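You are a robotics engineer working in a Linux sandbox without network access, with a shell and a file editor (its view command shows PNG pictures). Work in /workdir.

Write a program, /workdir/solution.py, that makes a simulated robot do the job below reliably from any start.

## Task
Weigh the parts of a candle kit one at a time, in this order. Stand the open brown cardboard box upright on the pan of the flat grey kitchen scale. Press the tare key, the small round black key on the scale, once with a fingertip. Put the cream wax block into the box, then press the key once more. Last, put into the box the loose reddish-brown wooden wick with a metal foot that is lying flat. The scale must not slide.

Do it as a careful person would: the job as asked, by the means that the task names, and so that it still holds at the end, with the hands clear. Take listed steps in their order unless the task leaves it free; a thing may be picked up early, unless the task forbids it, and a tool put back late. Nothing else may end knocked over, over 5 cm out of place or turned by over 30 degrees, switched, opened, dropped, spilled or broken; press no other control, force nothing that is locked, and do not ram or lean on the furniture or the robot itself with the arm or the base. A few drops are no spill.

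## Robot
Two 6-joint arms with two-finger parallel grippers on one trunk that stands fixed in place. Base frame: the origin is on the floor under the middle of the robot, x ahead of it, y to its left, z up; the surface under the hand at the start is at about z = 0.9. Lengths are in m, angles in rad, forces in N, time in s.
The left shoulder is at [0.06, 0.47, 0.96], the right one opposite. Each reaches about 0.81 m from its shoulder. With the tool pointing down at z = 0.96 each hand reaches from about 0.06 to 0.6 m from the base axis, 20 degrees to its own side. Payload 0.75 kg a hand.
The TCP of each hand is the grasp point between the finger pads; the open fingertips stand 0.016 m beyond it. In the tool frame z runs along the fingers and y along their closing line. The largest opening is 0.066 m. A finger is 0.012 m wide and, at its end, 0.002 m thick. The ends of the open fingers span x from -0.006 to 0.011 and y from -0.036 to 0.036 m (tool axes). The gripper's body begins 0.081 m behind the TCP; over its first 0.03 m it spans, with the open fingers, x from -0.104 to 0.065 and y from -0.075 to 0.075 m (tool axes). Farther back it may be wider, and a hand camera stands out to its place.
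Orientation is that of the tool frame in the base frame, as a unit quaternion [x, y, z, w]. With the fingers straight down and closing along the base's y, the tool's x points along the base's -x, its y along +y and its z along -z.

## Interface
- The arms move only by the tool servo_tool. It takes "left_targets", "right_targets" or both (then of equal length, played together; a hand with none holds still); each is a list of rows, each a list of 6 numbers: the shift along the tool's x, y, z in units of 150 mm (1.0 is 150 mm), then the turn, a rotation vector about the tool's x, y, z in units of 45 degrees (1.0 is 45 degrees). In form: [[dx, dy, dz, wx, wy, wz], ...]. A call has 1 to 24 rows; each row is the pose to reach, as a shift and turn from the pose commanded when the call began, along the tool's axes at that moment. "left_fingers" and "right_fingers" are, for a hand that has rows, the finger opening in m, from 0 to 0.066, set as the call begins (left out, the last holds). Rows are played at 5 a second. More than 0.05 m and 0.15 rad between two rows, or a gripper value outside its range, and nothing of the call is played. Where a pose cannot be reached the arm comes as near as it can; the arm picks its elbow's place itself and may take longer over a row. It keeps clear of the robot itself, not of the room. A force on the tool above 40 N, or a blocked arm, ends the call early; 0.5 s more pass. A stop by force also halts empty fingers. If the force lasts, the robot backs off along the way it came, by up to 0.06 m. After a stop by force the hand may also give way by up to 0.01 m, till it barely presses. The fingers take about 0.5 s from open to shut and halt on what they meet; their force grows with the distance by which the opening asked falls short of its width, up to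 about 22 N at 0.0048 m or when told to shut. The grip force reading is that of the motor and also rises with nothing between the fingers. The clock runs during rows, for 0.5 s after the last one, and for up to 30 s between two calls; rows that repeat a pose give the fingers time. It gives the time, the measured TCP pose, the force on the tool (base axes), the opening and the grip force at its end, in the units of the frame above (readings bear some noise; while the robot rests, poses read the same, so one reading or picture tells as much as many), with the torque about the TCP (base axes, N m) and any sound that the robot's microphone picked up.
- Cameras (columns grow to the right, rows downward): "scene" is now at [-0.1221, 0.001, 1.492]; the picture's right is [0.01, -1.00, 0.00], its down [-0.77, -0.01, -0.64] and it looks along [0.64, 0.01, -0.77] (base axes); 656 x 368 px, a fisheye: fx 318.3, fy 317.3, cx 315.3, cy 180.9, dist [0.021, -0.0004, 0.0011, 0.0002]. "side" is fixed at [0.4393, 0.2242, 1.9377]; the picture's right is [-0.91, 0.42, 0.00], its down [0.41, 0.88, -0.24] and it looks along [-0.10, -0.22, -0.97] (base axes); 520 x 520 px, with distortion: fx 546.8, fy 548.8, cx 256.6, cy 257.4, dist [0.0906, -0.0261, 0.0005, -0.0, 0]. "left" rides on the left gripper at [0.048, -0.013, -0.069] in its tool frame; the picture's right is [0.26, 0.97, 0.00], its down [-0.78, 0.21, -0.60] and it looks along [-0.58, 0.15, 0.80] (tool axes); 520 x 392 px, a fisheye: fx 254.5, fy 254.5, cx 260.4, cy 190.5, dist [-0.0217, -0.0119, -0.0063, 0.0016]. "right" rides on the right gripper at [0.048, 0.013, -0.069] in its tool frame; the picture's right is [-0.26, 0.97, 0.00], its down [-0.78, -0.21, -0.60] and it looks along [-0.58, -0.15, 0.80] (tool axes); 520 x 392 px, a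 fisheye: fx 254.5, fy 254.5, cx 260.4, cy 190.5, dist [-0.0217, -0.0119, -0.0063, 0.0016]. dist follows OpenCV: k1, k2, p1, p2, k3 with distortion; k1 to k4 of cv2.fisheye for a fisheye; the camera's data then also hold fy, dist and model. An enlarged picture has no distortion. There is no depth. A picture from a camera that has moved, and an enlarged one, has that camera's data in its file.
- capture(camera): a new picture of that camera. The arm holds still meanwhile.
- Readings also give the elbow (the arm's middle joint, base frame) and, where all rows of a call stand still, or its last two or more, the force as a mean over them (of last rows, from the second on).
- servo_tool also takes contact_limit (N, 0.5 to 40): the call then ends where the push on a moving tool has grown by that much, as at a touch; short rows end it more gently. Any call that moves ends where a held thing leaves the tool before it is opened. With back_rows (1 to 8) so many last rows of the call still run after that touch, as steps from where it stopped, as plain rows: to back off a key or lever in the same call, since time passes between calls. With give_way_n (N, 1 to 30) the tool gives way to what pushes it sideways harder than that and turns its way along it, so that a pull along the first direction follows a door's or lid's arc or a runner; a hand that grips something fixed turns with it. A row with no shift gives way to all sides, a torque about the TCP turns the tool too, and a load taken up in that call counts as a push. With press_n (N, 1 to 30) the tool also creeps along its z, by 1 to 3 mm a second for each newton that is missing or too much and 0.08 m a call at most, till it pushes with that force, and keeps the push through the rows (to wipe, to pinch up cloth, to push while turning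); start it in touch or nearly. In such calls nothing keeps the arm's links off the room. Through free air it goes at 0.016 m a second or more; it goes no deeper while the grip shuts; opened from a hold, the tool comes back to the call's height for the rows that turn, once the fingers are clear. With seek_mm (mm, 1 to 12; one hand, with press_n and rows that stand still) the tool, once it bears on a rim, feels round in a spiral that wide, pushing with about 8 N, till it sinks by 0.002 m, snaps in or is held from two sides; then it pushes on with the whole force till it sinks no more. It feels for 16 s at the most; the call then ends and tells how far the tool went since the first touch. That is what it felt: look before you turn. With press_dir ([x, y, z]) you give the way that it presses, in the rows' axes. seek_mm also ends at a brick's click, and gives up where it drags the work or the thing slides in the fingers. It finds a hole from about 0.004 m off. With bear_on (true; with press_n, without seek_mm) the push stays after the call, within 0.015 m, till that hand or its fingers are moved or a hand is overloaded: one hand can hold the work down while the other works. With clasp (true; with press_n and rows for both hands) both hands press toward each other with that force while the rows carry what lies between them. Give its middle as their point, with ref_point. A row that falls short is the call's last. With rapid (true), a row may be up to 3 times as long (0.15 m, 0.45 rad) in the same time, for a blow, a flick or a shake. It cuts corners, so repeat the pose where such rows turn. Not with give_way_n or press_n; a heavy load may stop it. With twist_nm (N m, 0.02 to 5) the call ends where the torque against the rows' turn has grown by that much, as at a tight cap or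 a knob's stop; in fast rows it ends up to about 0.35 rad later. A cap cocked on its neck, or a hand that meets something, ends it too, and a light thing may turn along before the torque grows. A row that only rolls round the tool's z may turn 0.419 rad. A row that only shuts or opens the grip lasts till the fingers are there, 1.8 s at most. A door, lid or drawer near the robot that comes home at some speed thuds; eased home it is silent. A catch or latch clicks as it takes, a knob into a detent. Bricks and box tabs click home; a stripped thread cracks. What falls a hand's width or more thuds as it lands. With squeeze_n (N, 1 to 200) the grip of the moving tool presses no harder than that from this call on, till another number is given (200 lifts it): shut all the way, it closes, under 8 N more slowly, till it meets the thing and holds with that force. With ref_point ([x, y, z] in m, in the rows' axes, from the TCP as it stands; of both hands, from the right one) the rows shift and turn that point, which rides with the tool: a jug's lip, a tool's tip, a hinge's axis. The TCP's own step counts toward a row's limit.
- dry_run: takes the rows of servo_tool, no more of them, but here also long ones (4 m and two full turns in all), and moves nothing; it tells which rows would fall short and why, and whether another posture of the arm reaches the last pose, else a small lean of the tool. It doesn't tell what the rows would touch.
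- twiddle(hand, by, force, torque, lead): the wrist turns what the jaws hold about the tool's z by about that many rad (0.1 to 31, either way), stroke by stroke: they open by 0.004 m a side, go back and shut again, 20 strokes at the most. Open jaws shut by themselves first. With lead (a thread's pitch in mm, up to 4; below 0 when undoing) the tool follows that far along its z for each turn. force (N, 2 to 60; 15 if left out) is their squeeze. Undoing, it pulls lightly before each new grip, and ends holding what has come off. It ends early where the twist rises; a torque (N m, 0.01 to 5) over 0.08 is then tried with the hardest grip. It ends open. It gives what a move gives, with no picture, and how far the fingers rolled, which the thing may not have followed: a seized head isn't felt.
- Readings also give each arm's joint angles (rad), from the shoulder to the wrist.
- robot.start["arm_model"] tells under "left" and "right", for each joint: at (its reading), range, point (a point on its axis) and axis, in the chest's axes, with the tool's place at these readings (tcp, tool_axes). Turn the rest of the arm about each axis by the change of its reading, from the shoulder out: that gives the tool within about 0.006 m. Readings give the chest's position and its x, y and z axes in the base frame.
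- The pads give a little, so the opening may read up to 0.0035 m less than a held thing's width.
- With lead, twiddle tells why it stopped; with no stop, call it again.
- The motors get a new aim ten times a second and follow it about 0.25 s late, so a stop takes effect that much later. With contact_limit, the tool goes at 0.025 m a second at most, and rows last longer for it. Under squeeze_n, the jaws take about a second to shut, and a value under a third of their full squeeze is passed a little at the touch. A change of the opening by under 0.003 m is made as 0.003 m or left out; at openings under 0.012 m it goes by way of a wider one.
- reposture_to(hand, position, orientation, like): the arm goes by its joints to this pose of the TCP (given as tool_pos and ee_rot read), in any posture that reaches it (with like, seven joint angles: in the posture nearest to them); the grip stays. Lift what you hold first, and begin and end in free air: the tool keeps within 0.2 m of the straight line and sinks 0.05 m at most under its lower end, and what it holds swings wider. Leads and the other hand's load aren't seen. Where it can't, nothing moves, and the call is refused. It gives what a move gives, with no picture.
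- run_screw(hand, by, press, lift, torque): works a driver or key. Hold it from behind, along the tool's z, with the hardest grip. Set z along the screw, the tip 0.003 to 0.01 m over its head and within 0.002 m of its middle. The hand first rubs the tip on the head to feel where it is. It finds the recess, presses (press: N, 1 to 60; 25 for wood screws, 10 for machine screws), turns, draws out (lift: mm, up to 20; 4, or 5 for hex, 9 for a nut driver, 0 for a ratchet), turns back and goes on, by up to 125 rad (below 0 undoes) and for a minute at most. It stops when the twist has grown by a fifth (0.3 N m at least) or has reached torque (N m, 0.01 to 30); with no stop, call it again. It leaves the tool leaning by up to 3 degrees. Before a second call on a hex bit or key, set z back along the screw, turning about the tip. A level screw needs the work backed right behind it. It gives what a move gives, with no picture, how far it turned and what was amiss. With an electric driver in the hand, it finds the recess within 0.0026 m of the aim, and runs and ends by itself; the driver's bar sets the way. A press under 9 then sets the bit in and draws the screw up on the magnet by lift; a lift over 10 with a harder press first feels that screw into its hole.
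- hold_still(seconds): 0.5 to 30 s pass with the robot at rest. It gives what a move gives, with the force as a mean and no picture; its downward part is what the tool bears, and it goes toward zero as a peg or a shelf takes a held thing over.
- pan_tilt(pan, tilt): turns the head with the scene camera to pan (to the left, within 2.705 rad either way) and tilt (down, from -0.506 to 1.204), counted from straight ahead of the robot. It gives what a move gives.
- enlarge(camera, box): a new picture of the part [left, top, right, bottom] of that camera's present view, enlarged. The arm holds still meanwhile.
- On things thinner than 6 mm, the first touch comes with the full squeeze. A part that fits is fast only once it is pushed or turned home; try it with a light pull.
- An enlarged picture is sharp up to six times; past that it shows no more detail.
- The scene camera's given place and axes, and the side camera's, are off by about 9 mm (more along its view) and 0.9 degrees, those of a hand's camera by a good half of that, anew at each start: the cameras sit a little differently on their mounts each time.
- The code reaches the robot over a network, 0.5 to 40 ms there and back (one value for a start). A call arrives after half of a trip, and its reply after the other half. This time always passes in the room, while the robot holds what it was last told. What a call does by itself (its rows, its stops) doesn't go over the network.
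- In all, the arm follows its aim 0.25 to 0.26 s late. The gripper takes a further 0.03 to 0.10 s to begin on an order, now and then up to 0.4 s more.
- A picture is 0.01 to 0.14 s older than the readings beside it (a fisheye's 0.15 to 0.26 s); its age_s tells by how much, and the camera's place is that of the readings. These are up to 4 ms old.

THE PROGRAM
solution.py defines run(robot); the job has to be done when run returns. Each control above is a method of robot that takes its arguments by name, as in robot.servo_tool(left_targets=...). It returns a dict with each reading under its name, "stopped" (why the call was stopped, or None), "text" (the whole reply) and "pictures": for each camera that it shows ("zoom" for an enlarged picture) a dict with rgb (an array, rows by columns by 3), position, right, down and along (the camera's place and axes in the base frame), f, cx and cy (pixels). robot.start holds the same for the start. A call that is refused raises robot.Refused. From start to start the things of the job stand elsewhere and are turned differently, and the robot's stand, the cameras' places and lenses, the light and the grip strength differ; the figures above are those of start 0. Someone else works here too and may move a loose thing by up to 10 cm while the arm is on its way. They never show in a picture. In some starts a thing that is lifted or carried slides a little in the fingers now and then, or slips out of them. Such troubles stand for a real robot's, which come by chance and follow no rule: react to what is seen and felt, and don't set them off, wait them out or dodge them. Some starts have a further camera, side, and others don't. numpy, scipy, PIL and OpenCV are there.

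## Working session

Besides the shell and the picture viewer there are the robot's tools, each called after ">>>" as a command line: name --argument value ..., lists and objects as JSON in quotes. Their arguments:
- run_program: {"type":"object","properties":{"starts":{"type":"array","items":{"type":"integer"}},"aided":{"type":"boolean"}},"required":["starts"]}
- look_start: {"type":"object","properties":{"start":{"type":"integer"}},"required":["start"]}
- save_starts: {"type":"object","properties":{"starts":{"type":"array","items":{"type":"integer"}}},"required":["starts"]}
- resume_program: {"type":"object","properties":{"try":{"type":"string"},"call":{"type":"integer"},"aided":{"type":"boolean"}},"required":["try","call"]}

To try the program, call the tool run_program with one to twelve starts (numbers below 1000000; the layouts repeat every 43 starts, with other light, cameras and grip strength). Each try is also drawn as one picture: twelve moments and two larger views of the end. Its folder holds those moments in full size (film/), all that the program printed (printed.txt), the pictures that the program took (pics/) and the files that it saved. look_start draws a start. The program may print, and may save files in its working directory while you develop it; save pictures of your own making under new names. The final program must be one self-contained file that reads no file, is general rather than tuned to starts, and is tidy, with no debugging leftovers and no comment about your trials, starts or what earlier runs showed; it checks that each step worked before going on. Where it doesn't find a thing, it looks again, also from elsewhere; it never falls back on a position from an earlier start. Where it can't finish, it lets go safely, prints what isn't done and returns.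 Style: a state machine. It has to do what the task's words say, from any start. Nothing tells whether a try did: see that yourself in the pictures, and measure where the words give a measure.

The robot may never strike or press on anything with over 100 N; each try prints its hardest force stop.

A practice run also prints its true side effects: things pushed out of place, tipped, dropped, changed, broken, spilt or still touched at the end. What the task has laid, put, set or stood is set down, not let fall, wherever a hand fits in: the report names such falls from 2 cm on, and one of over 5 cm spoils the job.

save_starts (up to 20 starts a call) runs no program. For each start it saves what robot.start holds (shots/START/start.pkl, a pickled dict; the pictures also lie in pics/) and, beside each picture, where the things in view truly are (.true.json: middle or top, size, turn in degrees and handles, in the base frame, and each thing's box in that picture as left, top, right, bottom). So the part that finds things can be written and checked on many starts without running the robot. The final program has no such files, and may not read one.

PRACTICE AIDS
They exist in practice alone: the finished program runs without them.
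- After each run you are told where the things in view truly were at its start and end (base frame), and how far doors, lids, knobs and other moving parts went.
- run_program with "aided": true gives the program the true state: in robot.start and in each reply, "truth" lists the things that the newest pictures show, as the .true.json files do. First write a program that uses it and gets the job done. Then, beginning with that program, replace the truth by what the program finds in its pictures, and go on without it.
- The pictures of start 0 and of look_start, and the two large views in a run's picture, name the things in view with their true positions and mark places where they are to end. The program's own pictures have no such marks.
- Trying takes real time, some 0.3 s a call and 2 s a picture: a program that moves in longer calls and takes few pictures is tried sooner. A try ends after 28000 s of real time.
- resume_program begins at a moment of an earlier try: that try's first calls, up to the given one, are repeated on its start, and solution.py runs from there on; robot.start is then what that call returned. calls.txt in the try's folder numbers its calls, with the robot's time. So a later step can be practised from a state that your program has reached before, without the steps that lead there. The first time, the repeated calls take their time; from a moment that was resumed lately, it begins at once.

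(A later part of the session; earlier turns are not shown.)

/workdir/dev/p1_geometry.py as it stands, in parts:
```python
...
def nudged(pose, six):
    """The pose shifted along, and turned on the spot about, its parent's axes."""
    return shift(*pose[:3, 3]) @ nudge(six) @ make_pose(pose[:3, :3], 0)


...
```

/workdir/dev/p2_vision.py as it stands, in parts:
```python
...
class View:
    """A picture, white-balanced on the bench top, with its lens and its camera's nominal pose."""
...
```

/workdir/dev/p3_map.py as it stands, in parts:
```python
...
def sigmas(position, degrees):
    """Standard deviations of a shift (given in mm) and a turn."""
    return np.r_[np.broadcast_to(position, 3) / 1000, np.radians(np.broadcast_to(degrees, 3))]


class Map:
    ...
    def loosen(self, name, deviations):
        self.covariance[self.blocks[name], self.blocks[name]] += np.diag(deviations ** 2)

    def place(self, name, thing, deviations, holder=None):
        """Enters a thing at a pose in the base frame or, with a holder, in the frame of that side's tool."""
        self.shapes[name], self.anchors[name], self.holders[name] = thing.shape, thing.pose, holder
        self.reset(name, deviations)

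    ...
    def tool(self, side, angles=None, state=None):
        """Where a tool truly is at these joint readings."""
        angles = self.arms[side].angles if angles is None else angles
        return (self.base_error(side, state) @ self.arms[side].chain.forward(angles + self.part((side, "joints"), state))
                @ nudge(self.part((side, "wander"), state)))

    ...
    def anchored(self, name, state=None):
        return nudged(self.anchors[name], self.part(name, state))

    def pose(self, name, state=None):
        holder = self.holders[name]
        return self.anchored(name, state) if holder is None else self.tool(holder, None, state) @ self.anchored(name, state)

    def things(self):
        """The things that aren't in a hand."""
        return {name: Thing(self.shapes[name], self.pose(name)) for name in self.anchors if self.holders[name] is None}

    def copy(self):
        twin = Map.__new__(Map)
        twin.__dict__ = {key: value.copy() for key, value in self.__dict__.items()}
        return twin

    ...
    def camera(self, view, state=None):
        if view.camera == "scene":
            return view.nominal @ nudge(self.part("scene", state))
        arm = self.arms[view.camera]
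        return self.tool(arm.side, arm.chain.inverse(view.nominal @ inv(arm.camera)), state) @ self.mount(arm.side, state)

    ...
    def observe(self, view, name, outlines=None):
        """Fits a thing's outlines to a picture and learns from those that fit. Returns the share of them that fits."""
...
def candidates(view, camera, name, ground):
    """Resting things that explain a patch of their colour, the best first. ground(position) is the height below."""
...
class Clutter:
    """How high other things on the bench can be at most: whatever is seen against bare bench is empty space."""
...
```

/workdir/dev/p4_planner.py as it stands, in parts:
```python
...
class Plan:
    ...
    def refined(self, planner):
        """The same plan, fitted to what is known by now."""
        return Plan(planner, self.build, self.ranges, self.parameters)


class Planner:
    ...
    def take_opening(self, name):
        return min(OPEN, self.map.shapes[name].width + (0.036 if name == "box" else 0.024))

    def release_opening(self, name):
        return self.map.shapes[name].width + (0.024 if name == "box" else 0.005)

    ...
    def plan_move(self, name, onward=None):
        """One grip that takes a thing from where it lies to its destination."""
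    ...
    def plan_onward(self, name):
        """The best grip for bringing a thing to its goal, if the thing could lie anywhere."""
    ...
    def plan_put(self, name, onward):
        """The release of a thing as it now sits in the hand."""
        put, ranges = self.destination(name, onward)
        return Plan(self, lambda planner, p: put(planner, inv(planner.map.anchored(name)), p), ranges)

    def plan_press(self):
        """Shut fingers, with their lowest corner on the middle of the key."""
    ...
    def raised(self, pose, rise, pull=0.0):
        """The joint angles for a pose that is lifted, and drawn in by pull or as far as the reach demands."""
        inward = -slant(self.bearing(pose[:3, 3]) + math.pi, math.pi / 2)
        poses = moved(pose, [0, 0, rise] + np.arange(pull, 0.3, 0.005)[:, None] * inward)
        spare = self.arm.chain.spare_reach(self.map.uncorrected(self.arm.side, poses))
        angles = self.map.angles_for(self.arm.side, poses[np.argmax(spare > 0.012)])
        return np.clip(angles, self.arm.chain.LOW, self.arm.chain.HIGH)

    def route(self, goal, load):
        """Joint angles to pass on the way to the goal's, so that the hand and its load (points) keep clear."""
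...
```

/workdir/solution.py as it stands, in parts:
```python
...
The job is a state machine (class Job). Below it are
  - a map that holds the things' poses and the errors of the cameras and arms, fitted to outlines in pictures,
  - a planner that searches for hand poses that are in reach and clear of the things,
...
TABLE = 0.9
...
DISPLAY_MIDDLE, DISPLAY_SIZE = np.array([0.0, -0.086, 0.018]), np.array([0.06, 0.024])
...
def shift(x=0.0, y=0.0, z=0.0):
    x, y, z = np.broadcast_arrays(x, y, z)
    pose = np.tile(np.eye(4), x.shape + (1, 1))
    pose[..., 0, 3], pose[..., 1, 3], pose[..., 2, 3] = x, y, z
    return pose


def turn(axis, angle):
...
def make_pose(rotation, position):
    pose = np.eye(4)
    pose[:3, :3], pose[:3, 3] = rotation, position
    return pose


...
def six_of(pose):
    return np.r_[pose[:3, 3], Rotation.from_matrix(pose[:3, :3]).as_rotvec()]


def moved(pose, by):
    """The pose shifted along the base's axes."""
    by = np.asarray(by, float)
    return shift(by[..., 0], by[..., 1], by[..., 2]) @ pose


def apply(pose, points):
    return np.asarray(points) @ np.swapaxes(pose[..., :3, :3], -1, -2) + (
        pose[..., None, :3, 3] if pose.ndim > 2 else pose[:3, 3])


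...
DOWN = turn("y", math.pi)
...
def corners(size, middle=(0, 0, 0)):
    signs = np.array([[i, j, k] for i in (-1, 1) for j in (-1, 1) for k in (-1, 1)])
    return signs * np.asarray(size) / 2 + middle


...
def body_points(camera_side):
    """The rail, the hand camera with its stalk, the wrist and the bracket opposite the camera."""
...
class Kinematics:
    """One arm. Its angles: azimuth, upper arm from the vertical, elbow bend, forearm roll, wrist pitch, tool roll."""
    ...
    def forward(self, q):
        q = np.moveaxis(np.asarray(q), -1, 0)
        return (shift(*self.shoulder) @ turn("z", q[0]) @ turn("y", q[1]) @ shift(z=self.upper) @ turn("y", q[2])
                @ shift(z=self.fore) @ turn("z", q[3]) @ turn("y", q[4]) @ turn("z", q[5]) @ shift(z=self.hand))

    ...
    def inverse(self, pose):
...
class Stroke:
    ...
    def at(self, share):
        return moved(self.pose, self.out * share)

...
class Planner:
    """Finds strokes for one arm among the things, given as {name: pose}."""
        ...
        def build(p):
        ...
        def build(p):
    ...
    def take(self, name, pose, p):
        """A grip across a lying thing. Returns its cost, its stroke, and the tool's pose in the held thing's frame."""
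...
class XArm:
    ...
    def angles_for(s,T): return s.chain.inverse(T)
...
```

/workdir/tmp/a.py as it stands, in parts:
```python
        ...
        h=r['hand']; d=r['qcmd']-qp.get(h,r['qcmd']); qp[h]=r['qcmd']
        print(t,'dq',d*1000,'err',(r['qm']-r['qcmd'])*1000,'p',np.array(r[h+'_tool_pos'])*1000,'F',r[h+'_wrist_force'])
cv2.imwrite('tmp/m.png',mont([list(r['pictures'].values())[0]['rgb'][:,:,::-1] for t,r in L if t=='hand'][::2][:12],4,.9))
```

```bash
cd /workdir && cat > dev/p5_arm.py <<'E'


# ---------------------------------------------------------------- moving

class Setback(Exception):
    """A step did not go as planned."""


class Arm:
    """Plays joint paths on one arm. Its joints lag their aims by their sag, and by friction against the way they turn."""
    SAG = np.array([0.5, 11, 5, 0.5, 1, 0]) / 1000
    FRICTION = np.array([2.8, 14, 7, 3, 4, 3.3]) / 1000
    ROW_UNITS = np.repeat([0.15, math.pi / 4], 3)

    def __init__(self, robot, side):
        self.robot, self.side, self.chain = robot, side, Kinematics(robot.start, side)
        self.read(robot.start)
        self.camera = inv(self.chain.forward(self.angles)) @ View(robot.start["pictures"][side], side).nominal
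        self.body = body_points(np.sign(self.camera[1, 3]))
        self.friction, self.ways = self.FRICTION.copy(), np.zeros(6)
        self.aim = self.angles - self.lag(self.angles, 0)

    def read(self, reply):
        rotation = Rotation.from_quat(reply[f"{self.side}_ee_rot"]).as_matrix()
        self.angles = self.chain.inverse(make_pose(rotation, reply[f"{self.side}_tool_pos"]))
        self.opening = reply[f"{self.side}_grip_width"]
        self.reply = reply

    def lag(self, angles, ways):
        load = np.sin(angles[..., 1:2]) * [0, 1, 0, 0, 0, 0]
        return self.SAG + 0.018 * load - ways * self.friction * (1 + 0.7 * load)

    def play(self, aims, **options):
        """One row for each aim."""
        for first in range(0, len(aims), 24):
            part = aims[first:first + 24]
            rows = [(six_of(row) / self.ROW_UNITS).tolist() for row in inv(self.chain.forward(self.aim)) @ self.chain.forward(part)]
            self.read(self.robot.servo_tool(**{f"{self.side}_targets": rows}, **options))
            self.aim = part[-1].copy()
            if self.reply["stopped"]:
                self.aim, self.ways = self.angles - self.lag(self.angles, 0), np.zeros(6)
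                raise Setback(f"the {self.side} arm was stopped ({self.reply['stopped']})")

    def grip(self, opening, **options):
        self.play(np.tile(self.aim, (4, 1)), **{f"{self.side}_fingers": float(opening)}, **options)

    def timed(self, aims, pace):
        """Aims along a line of aims, eased in and out, at most pace apart at the tool."""
        dense = np.concatenate([aims[:1]] + [np.linspace(a, b, 13)[1:] for a, b in zip(aims, aims[1:])])
        poses = self.chain.forward(dense)
        steps = inv(poses[:-1]) @ poses[1:]
        turns = Rotation.from_matrix(steps[:, :3, :3]).magnitude()
        way = np.r_[0, np.cumsum(np.maximum(norm(steps[:, :3, 3], axis=1), 0.3 * turns) + 1e-9)]
        count = math.ceil(way[-1] / pace)
        speeds = np.minimum(np.minimum(np.arange(count + 3), np.arange(count + 3)[::-1]) + 0.5, 2.5) ** 1.5
        speeds = speeds if count > 2 else np.ones(count)
        marks = way[-1] * np.cumsum(speeds) / speeds.sum()
        return np.stack([np.interp(marks, way, column) for column in dense.T], 1)

    def follow(self, path, pace, free=True, relax=True):
        """Takes the readings along a path of joint angles. In free air, what they miss it by corrects the lags."""
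        path = np.vstack([self.angles, path])
        steps = np.diff(path, axis=0)
        ways = np.sign(steps) * (np.abs(steps) > 1e-4)
        legs = np.stack([path[:-1] - self.lag(path[:-1], ways), path[1:] - self.lag(path[1:], ways)], 1)[np.any(ways, 1)]
        if not len(legs):
            return
        aims = self.timed(np.vstack([self.aim, legs.reshape(-1, 6)]), pace)
        rest = [path[-1] - self.lag(path[-1], 0)] if relax else []
        self.play(np.vstack([aims, aims[-1], aims[-1], *rest]))
        last = np.where(ways[-1] != 0, ways[-1], self.ways)
        if free:
            miss = self.angles - path[-1]
            turned = (last * self.ways < 0) & (np.abs(steps[-1]) > 2 * self.friction) & (norm(path[-1] - path[0]) < 0.5)
            change = np.clip(self.friction - turned * 0.2 * last * miss, 0.4 * self.FRICTION, 2 * self.FRICTION) - self.friction
            self.friction += change
            self.aim += miss - last * change
        self.ways = last
E
cat > dev/p6_job.py <<'E'


# ---------------------------------------------------------------- the job

class State(Enum):
    SURVEY = auto()
    NEXT_STEP = auto()
    APPROACH = auto()
    GRASP = auto()
    CARRY = auto()
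    SET_DOWN = auto()
    CHECK_PLACE = auto()
    TARE = auto()
    RECOVER = auto()
    FINISH = auto()
    GIVE_UP = auto()
    END = auto()


class Job:
    STEPS = ["box", "tare", "wax", "tare", "wick"]
    FOUND = sigmas([5, 5, 0.3], [0.3, 0.3, 4])
    FAST, SLOW = 0.035, 0.008

    def __init__(self, robot):
        self.robot = robot
        self.arms = {side: Arm(robot, side) for side in ("left", "right")}
        self.map = Map(self.arms)
        self.steps = list(self.STEPS)
        self.clutter = self.overview = self.plan = self.onward = None

    def run(self):
        state = State.SURVEY
        while state is not State.END:
            trace("==", state.name, self.steps[:1])  # DEBUG
            try:
                state = getattr(self, state.name.lower())()
            except Setback as setback:
                print(setback)
                state = State.END

    # -- looking

    def capture(self, camera):
        return View(self.robot.capture(camera=camera)["pictures"][camera], camera)

    def enlarge(self, whole, points, margin=12):
        """An enlarged picture of the part of a camera's view that shows the points."""
        pixels = self.map.pixels(whole, points)
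        low, high = pixels.min(0), pixels.max(0)
        half = np.maximum((high - low) / 2 + margin, 45)
        middle = np.clip((low + high) / 2, 20, whole.size - 20)
        box = np.r_[np.maximum(middle - half, 0), np.minimum(middle + half, whole.size)].astype(int).tolist()
        return View(self.robot.enlarge(camera=whole.camera, box=box)["pictures"]["zoom"], whole.camera)

    def close_up(self, name):
        return self.enlarge(self.overview, apply(self.map.pose(name), self.map.shapes[name].points))

    def bench_view(self, middle=(0.53, -0.1), size=(0.5, 1.0)):
        return self.enlarge(self.overview, corners([*size, 0], [*middle, TABLE]), 0)

    def ground(self, position):
        return TABLE

    def find(self, name, view):
        """Enters the thing on the map where it best fits a picture. Returns whether it fits anywhere."""
        best, quality = None, 0.6
        for thing in candidates(view, self.map.camera(view), name, self.ground)[:4]:
            trial = self.map.copy()
            trial.place(name, thing, self.FOUND)
            close = self.enlarge(self.overview, apply(thing.pose, thing.shape.points)) if view.camera == "scene" else view
            share = trial.observe(close, name) - 0.1 * SHAPES[name].index(thing.shape)
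            if share > quality:
                best, quality = trial, share
            if quality > 0.8:
                break
        trace("find", name, round(quality, 2), best is not None)  # DEBUG
        self.map = best or self.map
        return best is not None

    def sight(self, arm, name):
        """Looks at a resting thing from the head and from the hand, and follows it if it has been moved."""
        from_head, from_hand = self.close_up(name), self.capture(arm.side)
        if not self.map.observe(from_head, name) and not self.find(name, self.bench_view()):
            self.map.loosen(name, sigmas([15, 15, 0], [0, 0, 4]))
        self.map.observe(from_hand, "fingers")
        if not self.map.observe(from_hand, name) and not self.find(name, from_hand):
            raise Setback(f"the {name} is not where it was")
        self.landmarks(from_hand, name)
        return from_hand

    def landmarks(self, view, besides):
        for name in self.map.things():
            if name != besides:
                self.map.observe(view, name)

    def sight_held(self, arm, name):
        """Measures how a thing sits in the hand."""
        from_head, from_hand = self.close_up(name), self.capture(arm.side)
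        self.map.loosen(name, sigmas([3, 1, 3], [3, 5, 3]))
        self.landmarks(from_hand, name)
        seen = [self.map.observe(view, name) for view in (from_hand, from_head)]
        if not any(seen):
            raise Setback(f"the {name} is not in the hand")

    # -- moving

    def planner(self, arm):
        return Planner(self.map, self.clutter, arm)

    def held(self, arm):
        return next((name for name in self.map.anchors if self.map.holders[name] == arm.side), None)

    def travel(self, arm, angles):
        name = self.held(arm)
        load = apply(self.map.anchored(name), self.map.shapes[name].points) if name else np.zeros((0, 3))
        arm.follow(self.planner(arm).route(angles, load), self.FAST)

    def glide(self, arm, pose, pace=None, **options):
        """Takes the tool to a pose in a straight line."""
        start = self.map.tool(arm.side)
        change = np.r_[pose[:3, 3] - start[:3, 3], Rotation.from_matrix(pose[:3, :3] @ start[:3, :3].T).as_rotvec()]
        count = 1 + int(norm(change[:3]) / 0.012)
        line = nudged(start, np.linspace(0, 1, count + 1)[1:, None] * change)
        arm.follow(self.map.angles_for(arm.side, line), pace or self.SLOW, **options)
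        miss = self.map.tool(arm.side)[:3, 3] - pose[:3, 3]
        trace("  glide", round(norm(change[:3]) * 1000), "miss", miss * 1000)  # DEBUG
        return miss

    def park(self, arm):
        angles = arm.chain.inverse(shift(0.25, math.copysign(0.5, arm.chain.shoulder[1]), 1.2) @ DOWN)
        if norm(angles - arm.angles) > 0.1:
            self.travel(arm, angles) if self.clutter else arm.follow([angles], self.FAST)

    def use(self, arm):
        for other in self.arms.values():
            if other is not arm:
                self.park(other)

    def refine(self):
        self.plan = self.plan.refined(self.planner(self.plan.arm))
        trace("  refined", describe(self.plan))  # DEBUG
        return self.plan

    # -- states

    def survey(self):
        for arm in self.arms.values():
            self.park(arm)
        self.robot.pan_tilt(pan=-0.08, tilt=0.72)
        self.overview = self.capture("scene")
        view = self.bench_view()
        for name in ("scale", "box", "wax", "wick"):
            if not self.find(name, view):
                raise Setback(f"the {name} was not found")
        self.clutter = Clutter(view, self.map.camera(view), self.map.things().values())
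        return State.NEXT_STEP

    def next_step(self):
        if not self.steps:
            return State.FINISH
        return State.TARE if self.steps[0] == "tare" else State.APPROACH

    def choose_move(self, name):
        def best(make):
            return min((make(self.planner(arm)) for arm in self.arms.values()), key=lambda plan: plan.cost)

        plan = best(lambda planner: planner.plan_move(name))
        if plan.cost > EASY:
            onward = best(lambda planner: planner.plan_onward(name))
            if onward.cost + 4 < plan.cost:
                relay = best(lambda planner: planner.plan_move(name, onward))
                plan = relay if max(onward.cost, relay.cost) + 3 < plan.cost else plan
        trace("  plan", describe(plan))  # DEBUG
        return plan

    def approach(self):
        name = self.steps[0]
        self.plan = self.choose_move(name)
        arm = self.plan.arm
        self.use(arm)
        arm.grip(self.planner(arm).take_opening(name))
        self.travel(arm, self.planner(arm).raised(self.plan.take.at(1), 0.06))
        before = self.map.pose(name)
        self.sight(arm, name)
        if norm((self.map.pose(name) - before)[:3, 3]) > 0.02:
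            return State.APPROACH
        return State.GRASP

    def grasp(self):
        name, arm = self.steps[0], self.plan.arm
        self.travel(arm, self.map.angles_for(arm.side, self.refine().take.at(1)))
        self.sight(arm, name)
        self.glide(arm, self.refine().take.at(1))
        self.glide(arm, self.plan.take.at(0.5))
        self.glide(arm, self.plan.take.at(0))
        arm.grip(0.0)
        trace("  width", arm.opening, arm.reply[arm.side + "_gripper_force"])  # DEBUG
        self.map.place(name, Thing(self.map.shapes[name], inv(self.map.tool(arm.side)) @ self.map.pose(name)), sigmas(2, 3), arm.side)
        self.glide(arm, self.plan.take.at(1))
        self.onward = self.plan.onward
        return State.CARRY

    def carry(self):
        name, arm = self.steps[0], self.plan.arm
        self.sight_held(arm, name)
        self.plan = self.planner(arm).plan_put(name, self.onward)
        trace("  put", describe(self.plan))  # DEBUG
        self.travel(arm, self.planner(arm).raised(self.plan.put.at(1), 0.01))
        self.sight_held(arm, name)
        return State.SET_DOWN

    def set_down(self):
        name, arm = self.steps[0], self.plan.arm
        self.glide(arm, self.refine().put.at(1))
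        self.glide(arm, self.plan.put.at(0.75))
        self.sight_held(arm, name)
        self.glide(arm, self.refine().put.at(0.35))
        self.glide(arm, self.plan.put.at(0))
        self.capture(arm.side)  # DEBUG
        arm.grip(self.planner(arm).release_opening(name))
        floor = 0.3 if name == "box" or self.onward else 1.5
        self.map.place(name, Thing(self.map.shapes[name], self.plan.rest), sigmas([6, 6, floor], [floor, floor, 8]))
        self.glide(arm, self.plan.put.at(1))
        return State.CHECK_PLACE

    def check_place(self):
        name, arm = self.steps[0], self.plan.arm
        view = self.capture(arm.side)
        self.map.observe(view, name)
        self.map.observe(self.close_up(name), name)
        if not self.onward:
            self.steps.pop(0)
        return State.NEXT_STEP

    def tare(self):
        self.plan = min((self.planner(arm).plan_press() for arm in self.arms.values()), key=lambda plan: plan.cost)
        trace("  plan", describe(self.plan))  # DEBUG
        arm = self.plan.arm
        self.use(arm)
        self.travel(arm, self.planner(arm).raised(self.plan.press.at(1), 0.06))
        self.sight(arm, "box")
        arm.grip(0.0)
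        self.travel(arm, self.map.angles_for(arm.side, self.refine().press.at(1)))
        self.landmarks(self.capture(arm.side), None)
        self.glide(arm, self.refine().press.at(0.3))
        view = self.capture(arm.side)
        self.landmarks(view, None)
        display = apply(self.map.pose("scale"), corners([*DISPLAY_SIZE, 0], DISPLAY_MIDDLE))
        self.enlarge(view, display)
        self.glide(arm, self.refine().press.at(0))
        self.glide(arm, moved(self.plan.on_key, [0, 0, 0.003]), relax=False)
        q = arm.angles.copy()
        for depth in np.arange(0.002, -0.0061, -0.001):
            q2 = self.map.angles_for(arm.side, moved(self.plan.on_key, [0, 0, depth]))
            arm.play(np.tile(arm.aim + q2 - q, (2, 1))); q = q2
            r = arm.reply
            trace("   depth", round(depth * 1000), (self.map.tool(arm.side) - self.plan.on_key)[:3, 3] * 1000, r[arm.side + "_wrist_force"], [l for l in r["text"].split("\n") if ":" not in l or "sound" in l or "hear" in l], [t["now"] for t in self.robot.capture(camera=arm.side).get("truth", []) if "tare" in t["name"]])
        self.glide(arm, self.plan.press.at(0), free=False)
        self.glide(arm, self.plan.press.at(0.3))
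        self.enlarge(self.capture(arm.side), display)
        self.glide(arm, self.plan.press.at(1))
        self.steps.pop(0)
        return State.NEXT_STEP

    def finish(self):
        for arm in self.arms.values():
            self.park(arm)
        self.close_up("scale")
        return State.END


def run(robot):
    robot = spy(robot)  # DEBUG
    Job(robot).run()
E
cat > dev/debug.py <<'E'


# development only
import time as _time
np.set_printoptions(precision=1, suppress=True, linewidth=220)
FIT, _LOG, _S = [], [], dict(n=0, truth={}, line="")
def trace(*a):
    if _S["line"]: _LOG.append(_S["line"]); _S["line"] = ""
    _LOG.append(" ".join(str(x) for x in a)); open("trace.txt", "w").write("\n".join(_LOG) + "\n")
def describe(p):
    t = lambda T: round(math.degrees(math.acos(-T[2, 2])))
    o = f"{p.arm.side} cost {p.cost:.1f}"
    for k in ("take", "put", "press"):
        if hasattr(p, k): o += f" {k} tilt {t(getattr(p, k).pose)}"
    if hasattr(p, "fall"): o += f" fall {p.fall * 1000:.0f}"
    if getattr(p, "onward", None): o += " RELAY"
    return o + " " + " ".join(f"{x:.3f}".rstrip("0") for x in p.parameters)
class spy:
    def __init__(s, robot): s.r, s.start, s.Refused = robot, robot.start, robot.Refused
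    def __getattr__(s, k):
        def f(**a):
            r = getattr(s.r, k)(**a); _S["n"] += 1
            if r.get("pictures"): _S["truth"] = {t["name"]: t for t in r.get("truth") or []}
            extra = [l for l in r["text"].split("\n") if not l.startswith(("left", "right", "time", "chest", "head"))] if k == "servo_tool" else []
            if extra or r["stopped"]: trace("  !!", _S["n"], r["stopped"], extra)
            return r
        return f
_observe, _NAMES = Map.observe, dict(box="open gift box", scale="kitchen scale", wax="wax block", wick="spare wooden wick")
def _traced(self, view, name, outlines=None):
    if outlines is not None: return _observe(self, view, name, outlines)
    FIT[:] = []; share = _observe(self, view, name)
    if FIT or share:
        if _S.get("view") is not view:
            if _S["line"]: trace("");  _LOG.pop()
            _S["view"] = view; _S["line"] = f"    #{_S['n']} {view.camera}:"
        o = f" {name} {share:.2f}"
        if name != "fingers" and (not share or FIT[1] > 12): o += f" {FIT}".replace(" ", "")
        t = _S["truth"].get(_NAMES.get(name))
        if t and share:
            T = self.pose(name); c = apply(T, [0, 0, dict(box=.045, scale=.009).get(name, 0)])
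            o += " e" + str(np.round((c - t["centre"]) * 1000).astype(int).tolist()).replace(" ", "")
            if self.holders[name]: o += f" tilt {math.degrees(math.acos(min(1, T[2, 2]))):.0f}/{t['tilt']}"
        _S["line"] += o + " |"
    return share
Map.observe = _traced
E
cat > build.sh <<'E'
#!/bin/bash
# ./build.sh -> dev build (with trace.txt) ; ./build.sh final -> clean solution.py
cd /workdir
if [ "$1" = final ]; then cat dev/p[1-9]_*.py | grep -v '# DEBUG' > solution.py; else cat dev/p[1-9]_*.py dev/debug.py > solution.py; fi
python3 -m py_compile solution.py && rm -rf __pycache__ && wc -l solution.py
E
chmod +x build.sh && ./build.sh
```

```text
1358 solution.py
```

>>> run_program --starts '[87]' --aided true

```text
start 87: the program ran to its end; ended at 263 s after 166 calls; force stops 0; side effects: none; picture: runs/008_start87/film.png
truly, at the start (base frame, m): open gift box middle [0.45, 0.257, 0.945], turned 140.0 degrees; kitchen scale pan top [0.406, 0.003, 0.918], turned -75.0 degrees; kitchen scale tare button middle [0.32, -0.077, 0.919], slid to -0.0 (shut 0.0, open 0.002); wax block middle [0.593, -0.187, 0.914], turned 12.0 degrees; spare wooden wick middle [0.444, -0.2, 0.904], turned -90.0 degrees; kitchen scale middle [0.389, -0.002, 0.909], turned -75.0 degrees; thank-you card middle [0.555, -0.475, 0.9], turned -96.0 degrees; ink pad middle [0.549, -0.345, 0.907], turned -90.0 degrees; wax tap middle [0.67, 0.308, 1.118], turned to 0.0 degrees (shut 0.0, open 90.0); mould drawer middle [0.453, -0.46, 0.775], slid to 0.0 (shut 0.0, open 0.36); ink pad lid middle [0.622, -0.345, 0.903], turned to 180.0 degrees (shut 0.0, open 180.0); wick drawer middle [0.453, 0.12, 0.775], slid to 0.0 (shut 0.0, open 0.36);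 small flat lid mould middle [0.623, -0.63, 0.905], turned -90.0 degrees
truly, at the end (base frame, m): open gift box middle [0.406, 0.005, 0.963], turned -165.0 degrees; kitchen scale pan top [0.406, 0.003, 0.918], turned -75.0 degrees; kitchen scale tare button middle [0.32, -0.077, 0.919], slid to -0.0 (shut 0.0, open 0.002); wax block middle [0.406, 0.007, 0.936], turned 14.0 degrees; spare wooden wick middle [0.404, -0.002, 0.95], turned 147.0 degrees; kitchen scale middle [0.389, -0.002, 0.909], turned -75.0 degrees; thank-you card middle [0.555, -0.475, 0.9], turned -96.0 degrees; ink pad middle [0.549, -0.345, 0.907], turned -90.0 degrees
truly, parts that move: kitchen scale tare button slides from 0 (shut) to 2 (open) mm: -0 at the start, -0 to 2 on the way, -0 at the end; wax tap turns from 0 (shut) to 90 (open) degrees: 0 at the start, 0 to 0 on the way, 0 at the end; mould drawer slides from 0 (shut) to 360 (open) mm: 0 at the start, 0 to 0 on the way, 0 at the end; ink pad lid turns from 0 (shut) to 180 (open) degrees: 180 at the start, 180 to 180 on the way, 180 at the end; wick drawer slides from 0 (shut) to 360 (open) mm: 0 at the start, 0 to 0 on the way, 0 at the end; melter switch turns from 0 (shut) to 50 (open) degrees: -0 at the start, -0 to -0 on the way, -0 at the end; melter heat dial turns from 0 (shut) to 180 (open) degrees: 0 at the start, 0 to 0 on the way, 0 at the end; small spray bottle trigger turns from 0 (shut) to 20 (open) degrees: -0 at the start, -0 to -0 on the way, -0 at the end
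```

```bash
cd /workdir && cat build.sh && wc -l dev/*.py && cat runs/008_start87/printed.txt && cat runs/008_start87/trace.txt | head -200
```

```text
#!/bin/bash
# ./build.sh -> dev build (with trace.txt) ; ./build.sh final -> clean solution.py
cd /workdir
if [ "$1" = final ]; then cat dev/p[1-9]_*.py | grep -v '# DEBUG' > solution.py; else cat dev/p[1-9]_*.py dev/debug.py > solution.py; fi
python3 -m py_compile solution.py && rm -rf __pycache__ && wc -l solution.py
   43 dev/base0.py
   39 dev/base1.py
   45 dev/debug.py
  217 dev/p1_geometry.py
  202 dev/p2_vision.py
  230 dev/p3_map.py
  311 dev/p4_planner.py
   78 dev/p5_arm.py
  275 dev/p6_job.py
   27 dev/vis0.py
   37 dev/vis1.py
   26 dev/x_data.py
   39 dev/x_drv.py
 1569 total
== SURVEY ['box']
    #6 scene: scale 0.99 e[9,-11,0] |
find scale 0.99 True
    #7 scene: box 0.90 e[10,-10,0] |
find box 0.9 True
    #8 scene: wax 1.00 e[8,-14,0] |
find wax 1.0 True
    #9 scene: wick 0.98 e[6,-12,0] |
find wick 0.98 True
== NEXT_STEP ['box']
== APPROACH ['box']
  plan left cost 0.1 take tilt 14 put tilt 13 6.705 -0.001 -0.235 0. 0. -0.004 -0. -0. 0. 2.413 0.002 0. -0.09
    #13 scene: box 0.90 e[12,-9,0] |
    #13 left: fingers 0.85 | box 0.56 e[9,-9,0] |
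== GRASP ['box']
  refined left cost 0.1 take tilt 11 put tilt 11 6.91 -0.001 -0.196 0. 0. 0.002 -0. 0. 0. 2.587 0.002 -0.001 -0.089
    #16 scene: box 0.90 e[10,-8,0] |
    #16 left: fingers 0.81 | box 0.46 e[10,-8,0] |
  refined left cost 0.1 take tilt 12 put tilt 11 6.83 -0.001 -0.201 0. 0. -0.001 -0. -0. 0. 2.584 0.002 -0.001 -0.084
  glide 3 miss [-0.3 -0.2  0.5]
  glide 28 miss [ 0.5  0.2 -1.4]
  glide 26 miss [ 0.5 -1.1  1.6]
  width 0.002 23.9
  glide 53 miss [-0.6  0.4  0.2]
== CARRY ['box']
    #23 left: wax 0.47 e[7,-13,0] | box 0.34 e[10,-8,0] tilt 1/1 |
    #23 scene: box 0.85 e[10,-8,0] tilt 1/1 |
  put left cost 0.0 put tilt 11 -0. -0. 0. 2.83 0.001 -0.001 -0.075
    #26 left: box 0.34 e[6,-9,0] tilt 0/1 |
    #26 scene: box 0.63 e[7,-9,0] tilt 1/1 |
== SET_DOWN ['box']
  refined left cost 0.0 put tilt 11 0. -0. 0. 2.794 -0. 0. -0.
  glide 10 miss [ 0.4 -0.4  0.9]
  glide 11 miss [-1.8  0.7 -0.4]
    #30 left: box 0.35 e[7,-10,1] tilt 0/0 |
    #30 scene: box 0.52 e[7,-9,0] tilt 0/0 |
  refined left cost 0.0 put tilt 11 0. 0. 0. 2.798 -0. 0. 0.
  glide 16 miss [ 1.7 -0.7  4.6]
  glide 19 miss [-1.   0.5  1.1]
  glide 40 miss [ 1.8 -1.2 -7.7]
== CHECK_PLACE ['box']
    #36 left: box 0.40 e[8,-9,0] |
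    #37 scene: box 0.72 e[7,-9,0] |
== NEXT_STEP ['tare']
== TARE ['tare']
  plan right cost 0.0 press tilt 6 -0.608 0.111 -0.549 -0.259 0.
    #41 scene: box 0.67 e[7,-9,0] |
    #41 right: fingers 0.91 | box 0.72 e[7,-9,0] | scale 0.77 e[6,-9,0] | wick 0.95 e[5,-11,0] |
  refined right cost 0.0 press tilt 7 -0.615 0.119 -0.557 -0.309 0.003
    #44 right: scale 0.83 e[6,-10,0] | box 0.46 e[7,-9,0] | wick 0.93 e[5,-11,0] |
  refined right cost 0.0 press tilt 7 -0.614 0.122 -0.559 -0.314 0.001
  glide 59 miss [-2.2  0.5 -1.2]
    #46 right: scale 0.86 e[6,-9,0] | box 0.33 e[7,-10,0] | wick 0.60 e[5,-11,0] |
  refined right cost 0.0 press tilt 7 -0.627 0.124 -0.566 -0.45 0.
  glide 24 miss [-0.6 -0.9  0. ]
  glide 5 miss [-0.   0.6  0.4]
   depth 2 [-0.2  0.1  2.1] [-0.8, -2.6, 1.9] [] [-0.0]
   depth 1 [-0.2 -0.   0.1] [-0.6, -1.1, 4.6] [] [0.0]
   depth 0 [-0.2 -0.  -0.1] [2.5, 2.8, 6.1] [] [0.0002]
   depth -1 [-0.1  0.2 -0.4] [1.1, 1.3, 5.9] [] [0.0004]
  !! 58 None ['heard: click']
   depth -2 [-0.1  0.6 -0.9] [0.8, 1.4, 7.2] ['heard: click'] [0.0009]
   depth -3 [ 0.2  0.3 -1.4] [-0.4, -1.3, 5.7] [] [0.0014]
   depth -4 [-0.   0.7 -2.1] [-1.9, -1.8, 7.9] [] [0.002]
   depth -5 [ 0.1  0.7 -2.2] [-1.5, -2.4, 7.3] [] [0.002]
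   depth -6 [ 0.1  0.7 -2.3] [0.4, 1.4, 13.4] [] [0.002]
  glide 10 miss [-0.1 -0.4  0.9]
  glide 25 miss [ 1.9 -0.1  3.4]
  glide 56 miss [-1.2 -0.1 -1.4]
== NEXT_STEP ['wax']
== APPROACH ['wax']
  plan right cost 1.9 take tilt 12 put tilt 23 fall 13 0.885 -0.002 -0.207 0.001 0.025 -0.344 0.001 0.003 0.006 -1.579 -0.19 0.018 -0.08
    #76 scene: wax 1.00 e[7,-13,0] |
    #76 right: fingers 1.00 | wax 1.00 e[5,-13,0] |
== GRASP ['wax']
  refined right cost 1.5 take tilt 12 put tilt 21 fall 10 0.918 -0. -0.208 0.008 0.002 -0.315 0. 0.002 0.005 -1.576 -0.159 0.005 -0.195
    #79 scene: wax 0.95 e[5,-13,0] |
    #79 right: fingers 0.94 | wax 1.00 e[5,-13,0] |
  refined right cost 1.5 take tilt 12 put tilt 20 fall 10 0.946 -0.001 -0.213 0.01 0.001 -0.303 0. 0.002 0.005 -1.57 -0.147 0.004 -0.202
  glide 2 miss [-0.  -1.   4.9]
  glide 31 miss [ 0.8  1.4 -6. ]
  glide 20 miss [-0.7 -0.4  2.6]
  width 0.0493 24.1
  glide 50 miss [-0.7  1.4  1.9]
== CARRY ['wax']
    #86 right: wax 0.84 e[5,-12,2] tilt 0/0 |
    #86 scene: wax 0.68 e[5,-12,1] tilt 0/0 |
  put right cost 1.2 put tilt 20 fall 8 -0. 0.001 0.003 -1.578 -0.144 -0.01 -0.207
    #89 right: box 0.40 e[7,-10,0] | wick 0.95 e[4,-11,0] | wax 0.84 e[6,-9,4] tilt 8/7 |
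    #89 scene: wax 0.52 e[6,-9,4] tilt 8/7 |
== SET_DOWN ['wax']
  refined right cost 1.2 put tilt 20 fall 9 0. -0. 0.004 -1.568 -0.143 -0.001 -0.228
  glide 9 miss [-1.6  1.1  2.2]
  glide 28 miss [ 0.8  0.1 -2. ]
    #93 right: box 0.43 e[7,-9,0] | wick 0.83 e[4,-11,0] | wax 0.59 e[8,-8,6] tilt 0/7 |
    #93 scene: wax 0.40 e[9,-8,5] tilt 1/7 |
  refined right cost 1.6 put tilt 17 fall 10 0.002 -0.004 0.007 -1.575 0.055 0.041 -0.251
  glide 39 miss [-0.8 -1.1  1.2]
  glide 36 miss [-0.2 -0.  -0.6]
  glide 99 miss [1.6 0.5 1.7]
== CHECK_PLACE ['wax']
    #99 right: wax 0.75 e[16,-6,-2] |
    #100 scene: wax 0.00[[(50,137,137)],29,0.07] |
== NEXT_STEP ['tare']
== TARE ['tare']
  plan right cost 0.0 press tilt 7 -0.628 0.122 -0.568 -1.98 0.
    #103 scene: box 0.68 e[6,-9,0] |
    #103 right: fingers 0.92 | box 0.74 e[6,-9,0] | scale 0.81 e[6,-9,0] | wax 0.00[[(16,27,41)],22,1.05] | wick 0.95 e[3,-11,0] |
  refined right cost 0.0 press tilt 7 -0.63 0.122 -0.567 -1.957 0.003
    #106 right: scale 0.82 e[5,-9,0] | box 0.47 e[6,-9,0] | wick 0.93 e[3,-11,0] |
  refined right cost 0.0 press tilt 7 -0.622 0.123 -0.565 -1.909 0.
  glide 62 miss [ 0.2 -0.3 -3.1]
    #108 right: scale 0.82 e[6,-9,0] | box 0.33 e[6,-10,0] | wick 0.56 e[3,-11,0] |
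  refined right cost 0.0 press tilt 7 -0.63 0.122 -0.569 -1.896 0.
  glide 22 miss [-0.5 -0.4  0.5]
  glide 6 miss [ 0.7  0.1 -1.9]
   depth 2 [ 0.7 -0.   1. ] [-4.4, -4.3, 0.3] [] [-0.0]
   depth 1 [ 0.8 -0.1  0.9] [-4.4, -4.2, 1.2] [] [-0.0]
   depth 0 [ 0.5 -0.7  0.2] [1.6, 3.6, 5.5] [] [-0.0]
   depth -1 [ 0.6 -0.7 -0.3] [-1.4, -0.9, 4.6] [] [0.0]
   depth -2 [ 0.5 -0.5 -0.8] [2.7, 3.7, 5.9] [] [0.0005]
  !! 122 None ['heard: click']
   depth -3 [ 0.6 -0.3 -2.2] [4.1, 4.8, 6.9] ['heard: click'] [0.0018]
   depth -4 [ 0.6 -0.3 -2.5] [5.2, 7.0, 10.5] [] [0.002]
   depth -5 [ 0.7 -0.3 -2.5] [5.6, 8.1, 13.3] [] [0.002]
   depth -6 [ 0.7 -0.3 -2.5] [5.2, 6.6, 14.3] [] [0.002]
  glide 11 miss [-1.8 -1.6  4.3]
  glide 21 miss [ 0.6 -1.4  4.4]
  glide 55 miss [-1.2  0.7 -3. ]
== NEXT_STEP ['wick']
== APPROACH ['wick']
  plan right cost 0.8 take tilt 9 put tilt 30 fall 8 1.225 -0.039 0.092 0. 0. 0.234 -0.005 0.003 0. 2.279 0.385 -0.036 -0.025
    #139 scene: wick 0.98 e[3,-11,0] |
    #139 right: fingers 0.92 | wick 0.51 e[3,-11,0] | scale 0.00[[(14,26,27),(0,16,18)],1,0.29] | box 0.37 e[6,-9,0] |
== GRASP ['wick']
  refined right cost 0.7 take tilt 10 put tilt 31 fall 7 1.126 -0.04 0.117 0. 0. 0.231 -0.004 0.002 0. 2.278 0.363 -0.049 -0.038
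    #142 scene: wick 0.49 e[3,-11,0] |
    #142 right: fingers 1.00 | wick 0.52 e[3,-11,0] | box 0.00[[(22,55,141)],1,0.17] |
  refined right cost 0.7 take tilt 11 put tilt 31 fall 7 1.109 -0.041 0.128 0. 0. 0.19 -0.003 0.002 0. 2.297 0.356 -0.045 -0.044
  glide 5 miss [-1.9 -2.8 -0.4]
  glide 26 miss [ 0.6  0.4 -1. ]
  glide 24 miss [ 0.  -0.4  2.6]
  width 0.0134 23.7
  glide 48 miss [ 0.6  1.4 -2.8]
== CARRY ['wick']
    #149 right: box 0.00[[(23,55,139)],1,0.18] | wick 0.45 e[4,-9,0] tilt 3/94 |
    #149 scene: wick 0.00[[(14,17,90)],1,0.08] |
  put right cost 0.4 put tilt 31 fall 7 -0.004 0.002 0. 2.292 0.363 -0.046 -0.035
    #153 right: box 0.51 e[6,-9,0] | wick 0.43 e[6,-9,1] tilt 23/114 |
    #153 scene: wick 0.81 e[6,-10,0] tilt 24/114 |
== SET_DOWN ['wick']
  refined right cost 0.4 put tilt 31 fall 7 -0.003 0.003 0. 2.302 0.363 -0.041 -0.042
  glide 14 miss [ 0.   0.3 -2.8]
  glide 21 miss [ 0.8  1.6 -4.2]
    #157 right: box 0.57 e[6,-9,0] | wax 0.00[[(17,43,75)],9,0.21] | wick 0.43 e[6,-9,0] tilt 23/114 |
    #157 scene: wick 0.79 e[6,-9,0] tilt 24/114 |
  refined right cost 0.4 put tilt 31 fall 7 -0.003 0.002 0. 2.296 0.363 -0.047 -0.043
  glide 33 miss [-1.2  0.3  1.2]
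  glide 34 miss [-0.8 -1.3 -2.1]
  glide 95 miss [1.2 0.3 1. ]
== CHECK_PLACE ['wick']
    #163 right: wick 0.26 e[7,-6,-2] |
    #164 scene: wick 0.00[[(38,89,89)],3,0.22] |
== NEXT_STEP []
== FINISH []
```

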